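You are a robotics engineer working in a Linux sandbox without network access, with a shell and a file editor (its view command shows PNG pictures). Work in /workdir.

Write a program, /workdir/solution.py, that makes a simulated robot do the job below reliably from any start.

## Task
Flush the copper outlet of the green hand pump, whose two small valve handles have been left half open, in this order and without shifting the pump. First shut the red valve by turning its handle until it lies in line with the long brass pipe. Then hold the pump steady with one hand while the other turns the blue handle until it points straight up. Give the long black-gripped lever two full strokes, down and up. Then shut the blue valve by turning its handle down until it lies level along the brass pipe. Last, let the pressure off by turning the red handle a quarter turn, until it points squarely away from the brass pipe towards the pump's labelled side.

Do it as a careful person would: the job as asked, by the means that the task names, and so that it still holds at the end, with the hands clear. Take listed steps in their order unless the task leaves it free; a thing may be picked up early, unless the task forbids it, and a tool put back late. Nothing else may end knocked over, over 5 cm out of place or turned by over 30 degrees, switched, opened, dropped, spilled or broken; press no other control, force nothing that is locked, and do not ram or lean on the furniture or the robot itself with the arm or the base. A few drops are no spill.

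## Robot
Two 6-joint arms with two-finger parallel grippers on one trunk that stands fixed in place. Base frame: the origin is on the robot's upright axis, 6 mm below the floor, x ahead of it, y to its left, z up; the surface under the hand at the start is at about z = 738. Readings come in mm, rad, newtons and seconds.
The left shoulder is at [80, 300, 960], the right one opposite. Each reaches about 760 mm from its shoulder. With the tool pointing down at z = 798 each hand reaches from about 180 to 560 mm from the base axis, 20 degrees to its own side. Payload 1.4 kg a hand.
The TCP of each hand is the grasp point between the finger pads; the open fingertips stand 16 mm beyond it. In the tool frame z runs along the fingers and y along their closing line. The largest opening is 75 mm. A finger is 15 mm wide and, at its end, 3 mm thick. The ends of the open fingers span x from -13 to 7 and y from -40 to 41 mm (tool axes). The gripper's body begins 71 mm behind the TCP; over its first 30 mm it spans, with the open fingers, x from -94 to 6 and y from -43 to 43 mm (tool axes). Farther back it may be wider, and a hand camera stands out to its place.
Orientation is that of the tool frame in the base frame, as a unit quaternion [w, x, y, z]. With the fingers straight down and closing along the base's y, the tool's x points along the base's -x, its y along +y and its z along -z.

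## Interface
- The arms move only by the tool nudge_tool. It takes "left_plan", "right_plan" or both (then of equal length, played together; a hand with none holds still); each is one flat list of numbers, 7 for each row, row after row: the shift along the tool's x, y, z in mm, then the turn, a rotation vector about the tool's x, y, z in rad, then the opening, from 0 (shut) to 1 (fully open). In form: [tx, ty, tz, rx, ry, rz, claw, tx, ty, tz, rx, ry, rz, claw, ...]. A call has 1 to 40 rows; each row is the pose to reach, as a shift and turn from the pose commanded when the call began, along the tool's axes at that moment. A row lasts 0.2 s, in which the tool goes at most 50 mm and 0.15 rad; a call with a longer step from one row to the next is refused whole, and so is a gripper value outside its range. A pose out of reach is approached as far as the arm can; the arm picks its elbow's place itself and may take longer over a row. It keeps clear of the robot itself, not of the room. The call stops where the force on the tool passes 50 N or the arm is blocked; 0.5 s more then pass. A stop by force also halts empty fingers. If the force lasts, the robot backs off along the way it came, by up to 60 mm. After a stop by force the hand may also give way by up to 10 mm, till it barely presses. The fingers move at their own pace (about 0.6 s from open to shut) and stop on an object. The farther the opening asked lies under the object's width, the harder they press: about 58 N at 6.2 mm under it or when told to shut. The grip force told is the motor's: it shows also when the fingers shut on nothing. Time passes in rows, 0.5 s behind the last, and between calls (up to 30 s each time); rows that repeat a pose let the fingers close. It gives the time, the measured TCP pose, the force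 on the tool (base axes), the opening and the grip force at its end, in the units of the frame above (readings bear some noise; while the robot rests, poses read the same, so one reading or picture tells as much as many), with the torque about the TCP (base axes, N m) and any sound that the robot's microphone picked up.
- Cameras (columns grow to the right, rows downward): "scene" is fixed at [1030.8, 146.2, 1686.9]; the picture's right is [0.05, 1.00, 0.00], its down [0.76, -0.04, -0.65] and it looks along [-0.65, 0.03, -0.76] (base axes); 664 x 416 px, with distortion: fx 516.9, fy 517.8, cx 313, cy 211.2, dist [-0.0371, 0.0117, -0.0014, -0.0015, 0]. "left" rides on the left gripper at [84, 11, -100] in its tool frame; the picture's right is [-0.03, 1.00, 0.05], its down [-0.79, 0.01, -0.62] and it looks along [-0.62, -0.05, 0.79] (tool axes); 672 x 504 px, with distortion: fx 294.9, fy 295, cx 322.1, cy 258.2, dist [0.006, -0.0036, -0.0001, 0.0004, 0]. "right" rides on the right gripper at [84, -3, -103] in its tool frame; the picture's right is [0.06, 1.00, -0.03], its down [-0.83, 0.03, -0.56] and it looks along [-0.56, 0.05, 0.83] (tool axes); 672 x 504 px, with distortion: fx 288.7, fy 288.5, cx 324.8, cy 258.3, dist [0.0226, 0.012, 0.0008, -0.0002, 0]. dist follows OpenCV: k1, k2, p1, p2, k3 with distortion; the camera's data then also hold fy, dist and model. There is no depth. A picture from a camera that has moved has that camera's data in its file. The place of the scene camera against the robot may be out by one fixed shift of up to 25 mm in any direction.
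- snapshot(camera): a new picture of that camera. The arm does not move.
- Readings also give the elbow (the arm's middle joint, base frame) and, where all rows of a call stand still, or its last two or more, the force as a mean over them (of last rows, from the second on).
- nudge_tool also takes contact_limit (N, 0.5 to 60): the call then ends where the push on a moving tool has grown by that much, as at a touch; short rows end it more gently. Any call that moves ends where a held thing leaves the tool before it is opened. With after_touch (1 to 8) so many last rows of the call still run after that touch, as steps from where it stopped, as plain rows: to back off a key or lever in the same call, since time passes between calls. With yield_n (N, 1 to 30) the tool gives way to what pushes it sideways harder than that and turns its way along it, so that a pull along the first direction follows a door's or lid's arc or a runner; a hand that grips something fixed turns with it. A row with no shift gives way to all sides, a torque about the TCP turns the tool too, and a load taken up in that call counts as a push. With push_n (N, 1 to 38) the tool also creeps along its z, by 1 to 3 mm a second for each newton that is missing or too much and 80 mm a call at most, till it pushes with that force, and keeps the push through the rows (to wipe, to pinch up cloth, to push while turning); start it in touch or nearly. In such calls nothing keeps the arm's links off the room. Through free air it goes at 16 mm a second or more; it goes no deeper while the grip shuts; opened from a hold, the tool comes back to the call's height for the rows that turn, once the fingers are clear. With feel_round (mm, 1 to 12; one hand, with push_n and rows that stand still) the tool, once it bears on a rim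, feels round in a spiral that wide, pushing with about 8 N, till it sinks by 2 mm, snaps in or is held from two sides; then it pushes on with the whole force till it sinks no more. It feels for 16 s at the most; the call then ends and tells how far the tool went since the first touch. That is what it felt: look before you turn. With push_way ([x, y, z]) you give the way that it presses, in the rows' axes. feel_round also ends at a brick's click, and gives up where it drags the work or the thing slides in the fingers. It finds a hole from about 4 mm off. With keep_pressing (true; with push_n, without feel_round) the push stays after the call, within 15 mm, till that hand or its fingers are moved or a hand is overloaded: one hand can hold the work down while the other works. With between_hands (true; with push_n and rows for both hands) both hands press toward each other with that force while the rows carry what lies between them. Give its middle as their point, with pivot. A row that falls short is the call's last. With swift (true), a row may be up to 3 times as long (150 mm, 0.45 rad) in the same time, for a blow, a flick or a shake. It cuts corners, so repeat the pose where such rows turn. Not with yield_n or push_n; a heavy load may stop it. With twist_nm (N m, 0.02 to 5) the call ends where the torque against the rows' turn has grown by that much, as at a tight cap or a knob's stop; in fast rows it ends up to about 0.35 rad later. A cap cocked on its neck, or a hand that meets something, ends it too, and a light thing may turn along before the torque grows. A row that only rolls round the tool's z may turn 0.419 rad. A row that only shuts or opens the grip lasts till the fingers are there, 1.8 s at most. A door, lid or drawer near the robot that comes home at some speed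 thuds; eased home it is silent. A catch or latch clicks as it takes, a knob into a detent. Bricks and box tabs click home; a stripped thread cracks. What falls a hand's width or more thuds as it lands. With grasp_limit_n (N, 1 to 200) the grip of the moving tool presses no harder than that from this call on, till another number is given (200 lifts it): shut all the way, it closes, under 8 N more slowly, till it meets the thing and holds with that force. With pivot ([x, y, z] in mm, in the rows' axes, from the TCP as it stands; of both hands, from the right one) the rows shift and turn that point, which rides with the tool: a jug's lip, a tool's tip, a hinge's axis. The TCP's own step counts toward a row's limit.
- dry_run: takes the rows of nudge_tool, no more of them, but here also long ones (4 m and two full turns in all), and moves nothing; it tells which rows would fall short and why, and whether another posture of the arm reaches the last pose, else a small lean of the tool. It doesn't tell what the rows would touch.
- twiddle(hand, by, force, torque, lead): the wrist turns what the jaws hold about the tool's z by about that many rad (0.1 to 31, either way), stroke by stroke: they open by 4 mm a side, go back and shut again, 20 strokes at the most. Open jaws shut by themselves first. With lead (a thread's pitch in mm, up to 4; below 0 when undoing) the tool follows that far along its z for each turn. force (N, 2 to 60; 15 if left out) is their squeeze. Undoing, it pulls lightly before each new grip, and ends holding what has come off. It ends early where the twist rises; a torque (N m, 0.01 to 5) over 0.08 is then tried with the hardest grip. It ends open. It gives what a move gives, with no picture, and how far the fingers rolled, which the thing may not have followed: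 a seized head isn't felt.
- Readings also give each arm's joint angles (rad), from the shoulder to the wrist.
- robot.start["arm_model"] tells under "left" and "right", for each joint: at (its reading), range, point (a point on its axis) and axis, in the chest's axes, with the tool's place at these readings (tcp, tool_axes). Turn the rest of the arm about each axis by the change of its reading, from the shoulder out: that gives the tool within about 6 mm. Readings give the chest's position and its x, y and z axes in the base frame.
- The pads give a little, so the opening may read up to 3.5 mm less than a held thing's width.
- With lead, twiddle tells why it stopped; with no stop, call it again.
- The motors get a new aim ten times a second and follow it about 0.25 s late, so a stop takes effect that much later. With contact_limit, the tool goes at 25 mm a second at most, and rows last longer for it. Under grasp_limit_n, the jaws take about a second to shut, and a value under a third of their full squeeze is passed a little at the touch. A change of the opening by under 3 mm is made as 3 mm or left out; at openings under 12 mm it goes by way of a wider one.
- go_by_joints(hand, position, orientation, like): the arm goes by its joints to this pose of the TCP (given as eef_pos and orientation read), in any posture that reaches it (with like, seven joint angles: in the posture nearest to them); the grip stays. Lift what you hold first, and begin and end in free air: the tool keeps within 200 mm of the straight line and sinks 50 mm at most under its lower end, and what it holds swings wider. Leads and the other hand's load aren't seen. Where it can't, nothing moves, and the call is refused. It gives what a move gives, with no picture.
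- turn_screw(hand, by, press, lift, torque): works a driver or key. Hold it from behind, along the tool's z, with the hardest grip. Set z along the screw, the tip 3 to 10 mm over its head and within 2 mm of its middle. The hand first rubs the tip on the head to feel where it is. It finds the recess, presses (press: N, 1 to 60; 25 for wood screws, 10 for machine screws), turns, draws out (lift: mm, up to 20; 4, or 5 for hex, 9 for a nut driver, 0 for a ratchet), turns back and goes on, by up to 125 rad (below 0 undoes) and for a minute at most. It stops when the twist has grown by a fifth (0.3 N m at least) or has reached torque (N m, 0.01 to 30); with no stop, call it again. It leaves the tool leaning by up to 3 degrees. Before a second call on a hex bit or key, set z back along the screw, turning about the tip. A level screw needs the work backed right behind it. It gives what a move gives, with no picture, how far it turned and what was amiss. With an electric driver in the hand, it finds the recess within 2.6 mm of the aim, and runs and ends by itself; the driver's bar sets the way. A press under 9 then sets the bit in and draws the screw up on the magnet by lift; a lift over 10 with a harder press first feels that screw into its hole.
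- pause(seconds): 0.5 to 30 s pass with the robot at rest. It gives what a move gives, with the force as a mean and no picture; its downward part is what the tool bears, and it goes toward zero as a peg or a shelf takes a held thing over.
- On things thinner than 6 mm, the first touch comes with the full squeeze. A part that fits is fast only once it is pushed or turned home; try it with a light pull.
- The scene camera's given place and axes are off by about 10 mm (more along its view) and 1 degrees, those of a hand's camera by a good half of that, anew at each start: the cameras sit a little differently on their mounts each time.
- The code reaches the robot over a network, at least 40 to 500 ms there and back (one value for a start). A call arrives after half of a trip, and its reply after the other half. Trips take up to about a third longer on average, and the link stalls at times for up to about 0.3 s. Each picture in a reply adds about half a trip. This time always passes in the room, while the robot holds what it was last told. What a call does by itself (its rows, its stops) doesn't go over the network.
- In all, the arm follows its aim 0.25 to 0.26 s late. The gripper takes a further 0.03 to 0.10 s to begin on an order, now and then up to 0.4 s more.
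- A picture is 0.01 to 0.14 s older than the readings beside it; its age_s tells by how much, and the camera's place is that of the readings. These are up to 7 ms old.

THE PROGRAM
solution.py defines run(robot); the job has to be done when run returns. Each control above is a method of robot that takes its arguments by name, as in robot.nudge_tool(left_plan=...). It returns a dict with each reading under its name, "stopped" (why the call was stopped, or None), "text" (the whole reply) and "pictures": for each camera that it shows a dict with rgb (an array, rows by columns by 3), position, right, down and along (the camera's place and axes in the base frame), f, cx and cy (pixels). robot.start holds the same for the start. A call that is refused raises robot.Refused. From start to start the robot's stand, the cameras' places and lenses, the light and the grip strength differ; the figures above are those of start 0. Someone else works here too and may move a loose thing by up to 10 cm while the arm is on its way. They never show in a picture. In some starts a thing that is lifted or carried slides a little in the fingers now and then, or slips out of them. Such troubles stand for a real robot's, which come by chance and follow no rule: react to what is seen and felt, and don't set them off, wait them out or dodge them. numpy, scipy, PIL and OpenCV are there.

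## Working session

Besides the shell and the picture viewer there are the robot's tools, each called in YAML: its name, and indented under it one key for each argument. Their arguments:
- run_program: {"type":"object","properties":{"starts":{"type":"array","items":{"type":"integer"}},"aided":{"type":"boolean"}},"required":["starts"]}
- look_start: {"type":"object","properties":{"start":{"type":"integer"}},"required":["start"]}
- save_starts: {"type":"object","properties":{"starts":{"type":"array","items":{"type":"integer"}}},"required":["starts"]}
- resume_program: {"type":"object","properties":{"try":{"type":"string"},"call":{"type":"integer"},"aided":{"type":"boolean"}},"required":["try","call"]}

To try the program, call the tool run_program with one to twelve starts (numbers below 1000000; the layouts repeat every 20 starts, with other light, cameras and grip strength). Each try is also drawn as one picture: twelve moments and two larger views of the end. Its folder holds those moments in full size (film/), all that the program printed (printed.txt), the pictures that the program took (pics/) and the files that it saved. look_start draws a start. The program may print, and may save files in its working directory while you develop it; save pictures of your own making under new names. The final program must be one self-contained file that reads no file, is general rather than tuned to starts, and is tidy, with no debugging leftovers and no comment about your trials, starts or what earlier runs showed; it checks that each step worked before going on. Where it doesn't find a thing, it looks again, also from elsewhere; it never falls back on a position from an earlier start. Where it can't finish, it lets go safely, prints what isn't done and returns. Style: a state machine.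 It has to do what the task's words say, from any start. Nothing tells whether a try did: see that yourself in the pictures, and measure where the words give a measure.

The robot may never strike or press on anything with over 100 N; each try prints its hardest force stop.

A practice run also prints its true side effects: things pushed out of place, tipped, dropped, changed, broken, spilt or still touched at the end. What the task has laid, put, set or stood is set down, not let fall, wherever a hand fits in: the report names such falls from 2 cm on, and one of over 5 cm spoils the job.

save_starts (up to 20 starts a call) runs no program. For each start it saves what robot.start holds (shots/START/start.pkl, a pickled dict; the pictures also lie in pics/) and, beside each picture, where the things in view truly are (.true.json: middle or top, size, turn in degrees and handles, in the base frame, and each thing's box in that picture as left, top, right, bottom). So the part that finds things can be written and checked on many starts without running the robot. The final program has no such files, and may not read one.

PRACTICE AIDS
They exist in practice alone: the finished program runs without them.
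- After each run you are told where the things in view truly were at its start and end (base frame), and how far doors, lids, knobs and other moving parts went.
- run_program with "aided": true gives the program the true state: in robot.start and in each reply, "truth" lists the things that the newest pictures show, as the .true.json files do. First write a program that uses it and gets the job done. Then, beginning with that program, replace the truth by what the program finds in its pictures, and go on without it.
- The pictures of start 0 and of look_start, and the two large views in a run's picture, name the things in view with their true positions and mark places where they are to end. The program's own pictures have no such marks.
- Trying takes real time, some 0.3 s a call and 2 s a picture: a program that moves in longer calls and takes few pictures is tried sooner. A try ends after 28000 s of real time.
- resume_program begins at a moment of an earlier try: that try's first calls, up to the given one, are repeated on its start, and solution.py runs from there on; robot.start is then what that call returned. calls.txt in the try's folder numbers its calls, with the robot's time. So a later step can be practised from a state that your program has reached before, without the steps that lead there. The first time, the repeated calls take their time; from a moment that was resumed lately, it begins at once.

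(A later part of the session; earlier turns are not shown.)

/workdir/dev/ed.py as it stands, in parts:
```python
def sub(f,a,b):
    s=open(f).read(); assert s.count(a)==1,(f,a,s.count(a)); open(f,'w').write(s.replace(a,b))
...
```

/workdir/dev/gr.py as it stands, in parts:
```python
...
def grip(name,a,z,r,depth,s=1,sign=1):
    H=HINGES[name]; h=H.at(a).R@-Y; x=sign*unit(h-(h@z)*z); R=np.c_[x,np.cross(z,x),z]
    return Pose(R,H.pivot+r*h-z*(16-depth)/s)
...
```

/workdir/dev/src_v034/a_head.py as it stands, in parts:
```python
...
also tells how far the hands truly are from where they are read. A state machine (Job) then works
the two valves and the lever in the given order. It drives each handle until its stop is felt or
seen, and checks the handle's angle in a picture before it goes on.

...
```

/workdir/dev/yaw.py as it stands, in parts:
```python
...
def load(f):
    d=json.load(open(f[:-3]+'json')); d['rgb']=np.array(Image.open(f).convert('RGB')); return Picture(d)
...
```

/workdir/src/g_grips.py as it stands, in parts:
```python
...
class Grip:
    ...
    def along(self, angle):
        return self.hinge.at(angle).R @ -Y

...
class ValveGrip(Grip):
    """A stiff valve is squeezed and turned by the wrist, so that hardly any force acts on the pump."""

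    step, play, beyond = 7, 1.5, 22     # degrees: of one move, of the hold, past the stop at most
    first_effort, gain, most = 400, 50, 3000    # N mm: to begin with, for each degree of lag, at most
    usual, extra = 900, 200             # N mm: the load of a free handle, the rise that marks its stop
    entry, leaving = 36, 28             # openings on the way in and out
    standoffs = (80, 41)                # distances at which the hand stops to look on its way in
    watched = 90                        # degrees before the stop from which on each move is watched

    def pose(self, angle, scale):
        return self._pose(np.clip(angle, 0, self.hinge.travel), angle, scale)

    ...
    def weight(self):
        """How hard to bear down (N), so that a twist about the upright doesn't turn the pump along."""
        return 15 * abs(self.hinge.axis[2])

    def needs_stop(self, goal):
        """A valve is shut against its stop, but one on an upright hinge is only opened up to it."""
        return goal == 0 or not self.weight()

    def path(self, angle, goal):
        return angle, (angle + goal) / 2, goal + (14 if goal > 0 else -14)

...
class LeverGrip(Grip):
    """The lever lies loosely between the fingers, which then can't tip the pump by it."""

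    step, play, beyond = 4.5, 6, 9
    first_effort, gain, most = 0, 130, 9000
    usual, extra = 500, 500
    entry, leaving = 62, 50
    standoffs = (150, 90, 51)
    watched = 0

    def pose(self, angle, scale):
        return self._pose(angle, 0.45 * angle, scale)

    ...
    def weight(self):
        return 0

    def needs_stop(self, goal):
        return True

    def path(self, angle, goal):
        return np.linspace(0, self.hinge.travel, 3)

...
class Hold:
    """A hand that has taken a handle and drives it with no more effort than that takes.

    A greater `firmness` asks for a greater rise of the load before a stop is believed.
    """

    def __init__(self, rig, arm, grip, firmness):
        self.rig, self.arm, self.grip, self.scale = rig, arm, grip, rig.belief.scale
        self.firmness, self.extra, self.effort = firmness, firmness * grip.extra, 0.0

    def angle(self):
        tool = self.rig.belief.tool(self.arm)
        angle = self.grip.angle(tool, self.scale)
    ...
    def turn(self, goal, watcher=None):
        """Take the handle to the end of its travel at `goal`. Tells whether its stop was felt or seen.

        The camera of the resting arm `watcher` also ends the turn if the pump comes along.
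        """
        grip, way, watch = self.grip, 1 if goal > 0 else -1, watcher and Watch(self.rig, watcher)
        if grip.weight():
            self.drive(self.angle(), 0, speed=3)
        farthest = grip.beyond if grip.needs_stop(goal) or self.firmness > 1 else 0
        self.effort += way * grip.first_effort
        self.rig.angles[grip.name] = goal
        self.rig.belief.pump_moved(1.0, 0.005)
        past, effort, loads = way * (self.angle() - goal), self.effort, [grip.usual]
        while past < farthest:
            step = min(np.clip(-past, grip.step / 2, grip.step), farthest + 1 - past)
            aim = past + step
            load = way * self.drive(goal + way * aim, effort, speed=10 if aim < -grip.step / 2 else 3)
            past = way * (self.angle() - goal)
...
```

```bash
cd /workdir && for d in runs/016_start11 runs/015_start8; do echo == $d; grep -E "take|turned|>|fingers 0" $d/out.txt | awk '/fingers 0/&&!n++{print} /take red/{p=!k++} /take (blue|lever)/{p=0} p' | sed 's/ b 45.*//' | cut -c1-120 | head -20; done; sed -n 22,48p runs/037_start11/calls.txt | cut -c1-80;  grep -E "take|turned|>|fingers 0" runs/037_start11/out.txt | awk '/take red 8/{p=1} p' | sed 's/ b -*0.*//'
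```

```text
== runs/016_start11
  fingers 0 16.3 [-0.2 -0.3  1.2] 52.2 TRUE r 45
take red 2
   > 36.9 40.8 u -0.40 [-1.5 -2.9  2.3] 16.3 [-3.  1.  2.] tq 0.62 r 42
   > 33.8 37.6 u -0.59 [-1.9 -4.7  3.1] 16.3 [-3.  2.  7.] tq 0.84 r 40
   > 30.6 33.3 u -0.78 [-1.8 -7.3  4. ] 16.3 [-7.  2. 11.] tq 0.76 r 36
   > 26.3 29.2 u -0.92 [-1.1 -7.9  3.5] 16.6 [-6.  1. 10.] tq 0.77 r 32
   > 22.2 25.1 u -1.06 [-0.4 -8.2  3.3] 16.8 [-2. -3. 13.] tq 0.79 r 29
   > 18.1 21.1 u -1.21 [ 0.3 -8.9  3. ] 16.8 [-7. -1. 11.] tq 0.79 r 26
   > 14.1 16.5 u -1.36 [ 0.8 -9.2  2.7] 17.0 [-7. -1. 10.] tq 0.82 r 22
   > 9.5 11.9 u -1.48 [ 1.6 -9.6  2.6] 17.3 [-8.  0. 10.] tq 0.83 r 19
   > 4.9 7.3 u -1.60 [ 2.2 -9.8  2. ] 17.8 [-8. -2. 10.] tq 0.80 r 15
   > 0.3 2.5 u -1.72 [ 2.6 -9.8  1.3] 18.0 [ 1. -8. 15.] tq 0.75 r 11
   > -1.0 0.8 u -1.83 [  2.7 -10.2   1.2] 18.0 [-4. -5. 12.] tq 0.74 r 10
   > -2.7 -1.6 u -1.92 [ 3.1 -9.6  1.8] 18.2 [-10.  -2.   9.] tq 0.92 r 8
   > -5.1 -3.9 u -1.97 [ 3.1 -8.5  2.1] 18.2 [-8. -2.  9.] tq 0.80 r 6
   > -7.4 -6.8 u -2.03 [ 3.4 -7.5  2.6] 18.5 [-10.  -1.   8.] tq 0.91 r 4
   > -10.3 -9.3 u -2.06 [ 3.9 -6.4  3. ] 18.7 [-6. -2.  9.] tq 0.86 r 2
   > -12.8 -12.7 u -2.11 [ 3.9 -4.6  3.3] 19.0 [ 2. -8. 14.] tq 0.88 r 0
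   > -16.2 -13.7 u -2.12 [ 4.  -4.5  3.5] 19.2 [-7. -3.  9.] tq 1.20 r -0
turned red 0.0 True
== runs/015_start8
  fingers 0 14.4 [1.1 0.7 0.4] 58.9 TRUE r 45
take red 2
   > 37.8 40.9 u -0.40 [ 0.3 -0.3  2.5] 14.4 [-9.  5.  2.] tq 0.62 r 42
   > 33.9 36.8 u -0.56 [-1.3 -3.1  3.8] 14.4 [-6.  3.  7.] tq 0.65 r 38
   > 29.8 32.4 u -0.70 [-1.8 -5.   4.7] 14.4 [-3.  1. 11.] tq 0.63 r 34
   > 25.4 27.7 u -0.83 [-0.9 -5.1  4.5] 14.4 [-4.  0. 12.] tq 0.61 r 30
   > 20.7 22.9 u -0.95 [-0.5 -5.6  4.2] 14.8 [-6.  1. 12.] tq 0.67 r 26
   > 15.9 17.9 u -1.06 [ 0.3 -5.4  4. ] 14.8 [-5. -1. 12.] tq 0.62 r 21
   > 10.9 13.0 u -1.16 [ 0.8 -5.7  3.1] 14.8 [-6. -0. 11.] tq 0.69 r 17
   > 6.0 8.3 u -1.26 [ 1.2 -5.8  2.7] 15.2 [-5.  0. 12.] tq 0.66 r 13
   > 1.3 3.1 u -1.38 [ 1.4 -5.6  2.4] 15.2 [-6. -1. 12.] tq 0.66 r 8
   > -0.4 1.3 u -1.47 [ 1.8 -5.5  2.1] 15.2 [-5. -1. 10.] tq 0.66 r 7
   > -2.2 -0.8 u -1.55 [ 1.9 -5.3  2. ] 15.2 [-1. -4. 10.] tq 0.76 r 5
   > -4.3 -3.3 u -1.62 [ 2.1 -4.6  2.4] 15.2 [-4. -2. 11.] tq 0.75 r 3
   > -6.8 -6.0 u -1.67 [ 2.4 -3.2  2.8] 15.6 [ 0. -4. 11.] tq 0.66 r 1
   > -9.5 -7.8 u -1.71 [ 2.3 -2.7  3.2] 15.6 [-5. -1. 11.] tq 0.95 r -0
turned red 0.0 True
  fingers 0 47.2 [-2.6  0.9  0.5] 18.6 TRUE r 0
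  fingers 0 14.0 [-0.6  1.2 -0. ] 59.3 TRUE r 0
22 52.4 s nudge_tool
23 53.7 s nudge_tool
24 53.8 s snapshot
25 55.3 s nudge_tool
26 55.5 s snapshot
27 56.9 s nudge_tool
28 57.0 s snapshot
29 58.5 s nudge_tool
30 58.6 s snapshot
31 60.0 s nudge_tool
32 60.2 s snapshot
33 61.6 s nudge_tool
34 61.8 s snapshot
35 63.2 s nudge_tool
36 63.4 s snapshot
37 64.8 s nudge_tool
38 65.0 s snapshot
39 67.3 s nudge_tool
40 67.5 s snapshot
41 69.4 s nudge_tool
42 69.5 s snapshot
43 71.3 s nudge_tool
44 71.5 s snapshot
45 73.1 s nudge_tool
46 73.2 s snapshot
47 74.9 s nudge_tool
48 75.0 s snapshot
take red 8
   > -0.2 0.3 u 0.00 [-0.3  5.8  5.7] 16.3 [-6.  3. 11.] tq -0.10 r 0
   > 7.3 3.3 u 0.40 [2.3 6.3 5.2] 16.1 [-8.  2.  9.] tq -0.92 r 2
   > 10.3 6.0 u 0.60 [3.1 6.  5. ] 16.3 [-4.  2. 11.] tq -0.84 r 4
   > 13.0 9.1 u 0.82 [3.7 5.2 5.1] 16.3 [-1.  1. 12.] tq -0.97 r 6
   > 16.1 13.2 u 1.01 [4.1 4.2 5. ] 16.6 [ 2.  1. 14.] tq -0.95 r 10
   > 20.2 17.4 u 1.16 [4.8 3.6 5. ] 16.8 [ 0.  2. 12.] tq -0.87 r 13
   > 24.4 22.1 u 1.29 [5.7 3.  5.3] 17.3 [-5.  4. 10.] tq -0.96 r 17
   > 29.1 27.4 u 1.41 [6.  1.8 5. ] 17.5 [ 1.  2. 12.] tq -0.92 r 21
   > 34.4 32.7 u 1.50 [7.  0.3 5.2] 17.8 [-2.  6. 10.] tq -1.00 r 26
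   > 39.7 38.4 u 1.58 [ 7.2 -0.8  5.3] 18.0 [-2.  6. 10.] tq -0.87 r 30
   > 45.4 44.8 u 1.64 [ 7.3 -2.   5.3] 18.5 [-0.  4. 11.] tq -0.94 r 36
   > 51.8 52.2 u 1.67 [ 7.4 -3.7  4.6] 18.7 [ 5.  1. 14.] tq -0.96 r 43
   > 59.2 59.6 u 1.66 [ 7.4 -4.5  4.4] 18.7 [-4.  5.  9.] tq -0.96 r 50
   > 66.6 67.3 u 1.64 [ 6.6 -6.1  3.3] 18.7 [ 3.  3. 14.] tq -0.93 r 58
   > 74.3 75.3 u 1.60 [ 5.6 -7.6  2.1] 18.7 [-1.  4. 12.] tq -0.97 r 65
   > 82.3 83.9 u 1.55 [ 4.2 -8.5  0.4] 18.5 [ 4.  1. 16.] tq -0.86 r 74
   > 90.0 91.9 u 1.47 [ 3.  -7.9 -0.9] 17.8 [-1.  3. 14.] tq -0.89 r 83
turned red 90.0 False
  fingers 0 14.9 [ 0.4  0.9 -0. ] 52.5 TRUE r 83
take red 8
   > 83.0 82.8 u 0.00 [4.2 1.9 2.8] 14.9 [-3.  1. 13.] tq -0.14 r 83
   > 89.8 87.7 u 0.40 [ 5.2 -1.9  2. ] 14.9 [ 2. -2. 16.] tq -0.78 r 87
   > 91.2 89.3 u 0.50 [ 5.5 -2.7  1.9] 14.9 [-2.  1. 14.] tq -0.83 r 88
   > 92.8 91.2 u 0.60 [ 4.9 -2.4  1.9] 14.9 [ 1. -1. 15.] tq -0.81 r 90
   > 94.7 91.7 u 0.68 [ 4.8 -2.7  1.8] 14.9 [ 5. -2. 17.] tq -1.10 r 90
   > 95.2 92.1 u 0.83 [ 5.3 -2.6  2. ] 15.1 [-5.  1. 10.] tq -1.30 r 90
   > 95.6 92.6 u 0.98 [ 5.3 -3.   1.9] 15.1 [-6.  3. 11.] tq -1.49 r 90
turned red 90.0 True
```

```bash
cd /workdir && for d in runs/037*; do grep -B1 -A3 thud $d/out.txt | grep -E "thud|>" | sed -E 's/ u .* l ([-0-9]+) pump.*/ true \1/' | tr '\n' ' '; echo; done; cat runs/*/out.txt | grep "fingers 0 1" | awk '{print $(NF-12)}' | sort -n | awk '{a[NR]=$1} END{print a[1],a[2],a[3],a[int(NR/2)],a[NR]}'; for d in runs/*/; do [ -f $d/out.txt ] && grep -m1 "fingers 0 1" $d/out.txt | sed -E 's/.*\] ([0-9.]+) TRUE.*/\1/' ; done | sort -n | tr '\n' ' ' | cut -c1-400
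```

```text
   > 5.0 4.5 true 4   text#121 heard: thud    > 0.0 1.0 true 1    > -1.3 -0.3 true 0    > 4.5 5.7 true 6   text#143 heard: thud    > 1.2 1.5 true 2    > -0.7 0.0 true 0    > -2.2 -0.7 true 0 
   > 4.2 4.3 true 5   text#131 heard: thud    > 0.0 0.9 true 1    > -1.4 -0.7 true 0    > 2.1 2.2 true 3   text#155 heard: thud    > -0.0 0.4 true 1    > -1.8 -0.7 true 0 
   > 4.4 4.5 true 5   text#116 heard: thud    > 0.0 0.5 true 1    > -1.7 -1.0 true 0    > 2.4 3.2 true 4   text#140 heard: thud    > 0.0 0.1 true 1    > -2.1 -1.1 true 0 
   > 4.3 5.0 true 5   text#120 heard: thud    > 0.5 0.9 true 1    > -1.3 -0.6 true 0    > 4.7 5.2 true 6   text#142 heard: thud    > 0.7 1.1 true 1    > -1.1 -0.5 true 0 
   > 5.6 5.4 true 6   text#126 heard: thud    > 0.9 0.9 true 1    > -1.4 -0.5 true 0    > 0.9 1.5 true 2   text#149 heard: thud    > -0.7 -0.7 true 0 
   > 4.9 5.1 true 6   text#125 heard: thud    > 0.6 1.3 true 1    > -1.0 0.1 true 0    > -2.2 0.1 true 0    > 3.7 4.3 true 5   text#151 heard: thud    > 0.0 1.1 true 1    > -1.1 0.0 true 0    > -2.2 0.1 true 0 
50.9 50.9 51.1 57.1 60.3
51.1 51.4 51.5 51.6 51.8 52.1 52.1 52.2 52.3 52.3 52.4 53.0 53.2 53.3 53.6 54.1 54.3 54.6 55.0 56.7 56.7 56.7 56.9 56.9 57.1 57.1 57.1 57.4 57.5 57.7 57.7 57.8 58.1 58.1 58.2 58.2 58.2 58.2 58.2 58.3 58.7 58.9 58.9 58.9 59.0 59.1 59.2 59.2 59.6 59.6 60.0 60.2 
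```

```bash
cd /workdir && python - <<'EOF'
import sys; sys.path.insert(0,'dev')
from ed import *
f='src/g_grips.py'
sub(f,'''    def needs_stop(self, goal):
        """A valve is shut against its stop, but one on an upright hinge is only opened up to it."""
        return goal == 0 or not self.weight()
''','''    def beyond(self, goal, firmness):
        """How many degrees the hand may go past the stop to take up its play.

        A valve on an upright hinge is hardly pressed open, since that would turn the pump along.
        """
        return firmness - 1 if goal > 0 and self.weight() else 22
''')
sub(f,'''    def needs_stop(self, goal):
        return True
''','''    def beyond(self, goal, firmness):
        return 9
''')
sub(f,'''    step, play, beyond = 7, 1.5, 22     # degrees: of one move, of the hold, past the stop at most
''','''    step, play = 7, 1.5                 # degrees: of one move, of the hold
''')
sub(f,'''    step, play, beyond = 4.5, 6, 9
''','''    step, play = 4.5, 6
''')
sub(f,'''        farthest = grip.beyond if grip.needs_stop(goal) or self.firmness > 1 else 0
''','''        farthest = grip.beyond(goal, self.firmness)
''')
sub(f,'''    A greater `firmness` asks for a greater rise of the load before a stop is believed.
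''','''    With a greater `firmness` it goes farther, and a stop has to show by a greater rise of the load.
''')
sub('src/a_head.py','''the two valves and the lever in the given order. It drives each handle until its stop is felt or
seen, and checks the handle's angle in a picture before it goes on.''','''the two valves and the lever in the given order. It drives each handle to the end of its travel,
and checks the handle's angle in a picture before it goes on.''')
EOF
dev/build.sh; cp solution.py dev/solution_v038.py; sed -n '/^class Hold/,$p' src/g_grips.py; python -m pyflakes solution.py 2>&1 | head; awk 'length>110' solution.py | wc -l
```

```text
1192 solution.py
class Hold:
    """A hand that has taken a handle and drives it with no more effort than that takes.

    With a greater `firmness` it goes farther, and a stop has to show by a greater rise of the load.
    """

    def __init__(self, rig, arm, grip, firmness):
        self.rig, self.arm, self.grip, self.scale = rig, arm, grip, rig.belief.scale
        self.firmness, self.extra, self.effort = firmness, firmness * grip.extra, 0.0

    def angle(self):
        tool = self.rig.belief.tool(self.arm)
        angle = self.grip.angle(tool, self.scale)
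        astray = np.linalg.norm(tool.p - self.grip.pose(angle, self.scale).p)
        if astray > 16 or not self.grip.holds(self.arm.gap):
            raise Trouble(f"the fingers are not on the {self.grip.name} handle")
        return angle

    def drive(self, aim, effort, speed):
        """Make one move; gives the torque about the hinge that the hand then exerts."""
        grip, turning = self.grip, self.grip.wrench(aim, self.scale)
        wrench = effort * turning + (0, 0, -grip.weight(), 0, 0, 0)
        exerted = self.rig.strain(self.arm, grip.pose(aim, self.scale), wrench,
                                  opening=grip.opening(aim), speed=speed)
        return exerted @ turning / (turning @ turning)

    def turn(self, goal, watcher=None):
        """Take the handle to the end of its travel at `goal`. Tells whether its stop was felt or seen.

        The camera of the resting arm `watcher` also ends the turn if the pump comes along.
        """
        grip, way, watch = self.grip, 1 if goal > 0 else -1, watcher and Watch(self.rig, watcher)
        if grip.weight():
            self.drive(self.angle(), 0, speed=3)
        farthest = grip.beyond(goal, self.firmness)
        self.effort += way * grip.first_effort
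        self.rig.angles[grip.name] = goal
        self.rig.belief.pump_moved(1.0, 0.005)
        past, effort, loads = way * (self.angle() - goal), self.effort, [grip.usual]
        while past < farthest:
            step = min(np.clip(-past, grip.step / 2, grip.step), farthest + 1 - past)
            aim = past + step
            load = way * self.drive(goal + way * aim, effort, speed=10 if aim < -grip.step / 2 else 3)
            past = way * (self.angle() - goal)
            if watch and past > -grip.watched and watch.look({grip.name: goal + way * min(past, 0)}):
                if past > -1 and grip.seen_at_stop(watch, goal):
                    return True
                if abs(sum(watch.turns)) > 2:
                    return False
            loaded = load > max(loads[-4:]) + self.extra
            wound_up = way * (effort - self.effort) > 2.5 * self.extra
            stalled = aim - past > step / 2
            if (loaded and past > grip.play) or (stalled and (loaded or wound_up) and past > -1):
                return True
            if not stalled:
                self.effort = effort
                loads += [load] if past < 0 else []
            effort += way * grip.gain * (aim - past)
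            if abs(effort) > grip.most:
                raise Trouble(f"the {grip.name} handle does not move")
        return False
python3.13: No module named pyflakes
0
```

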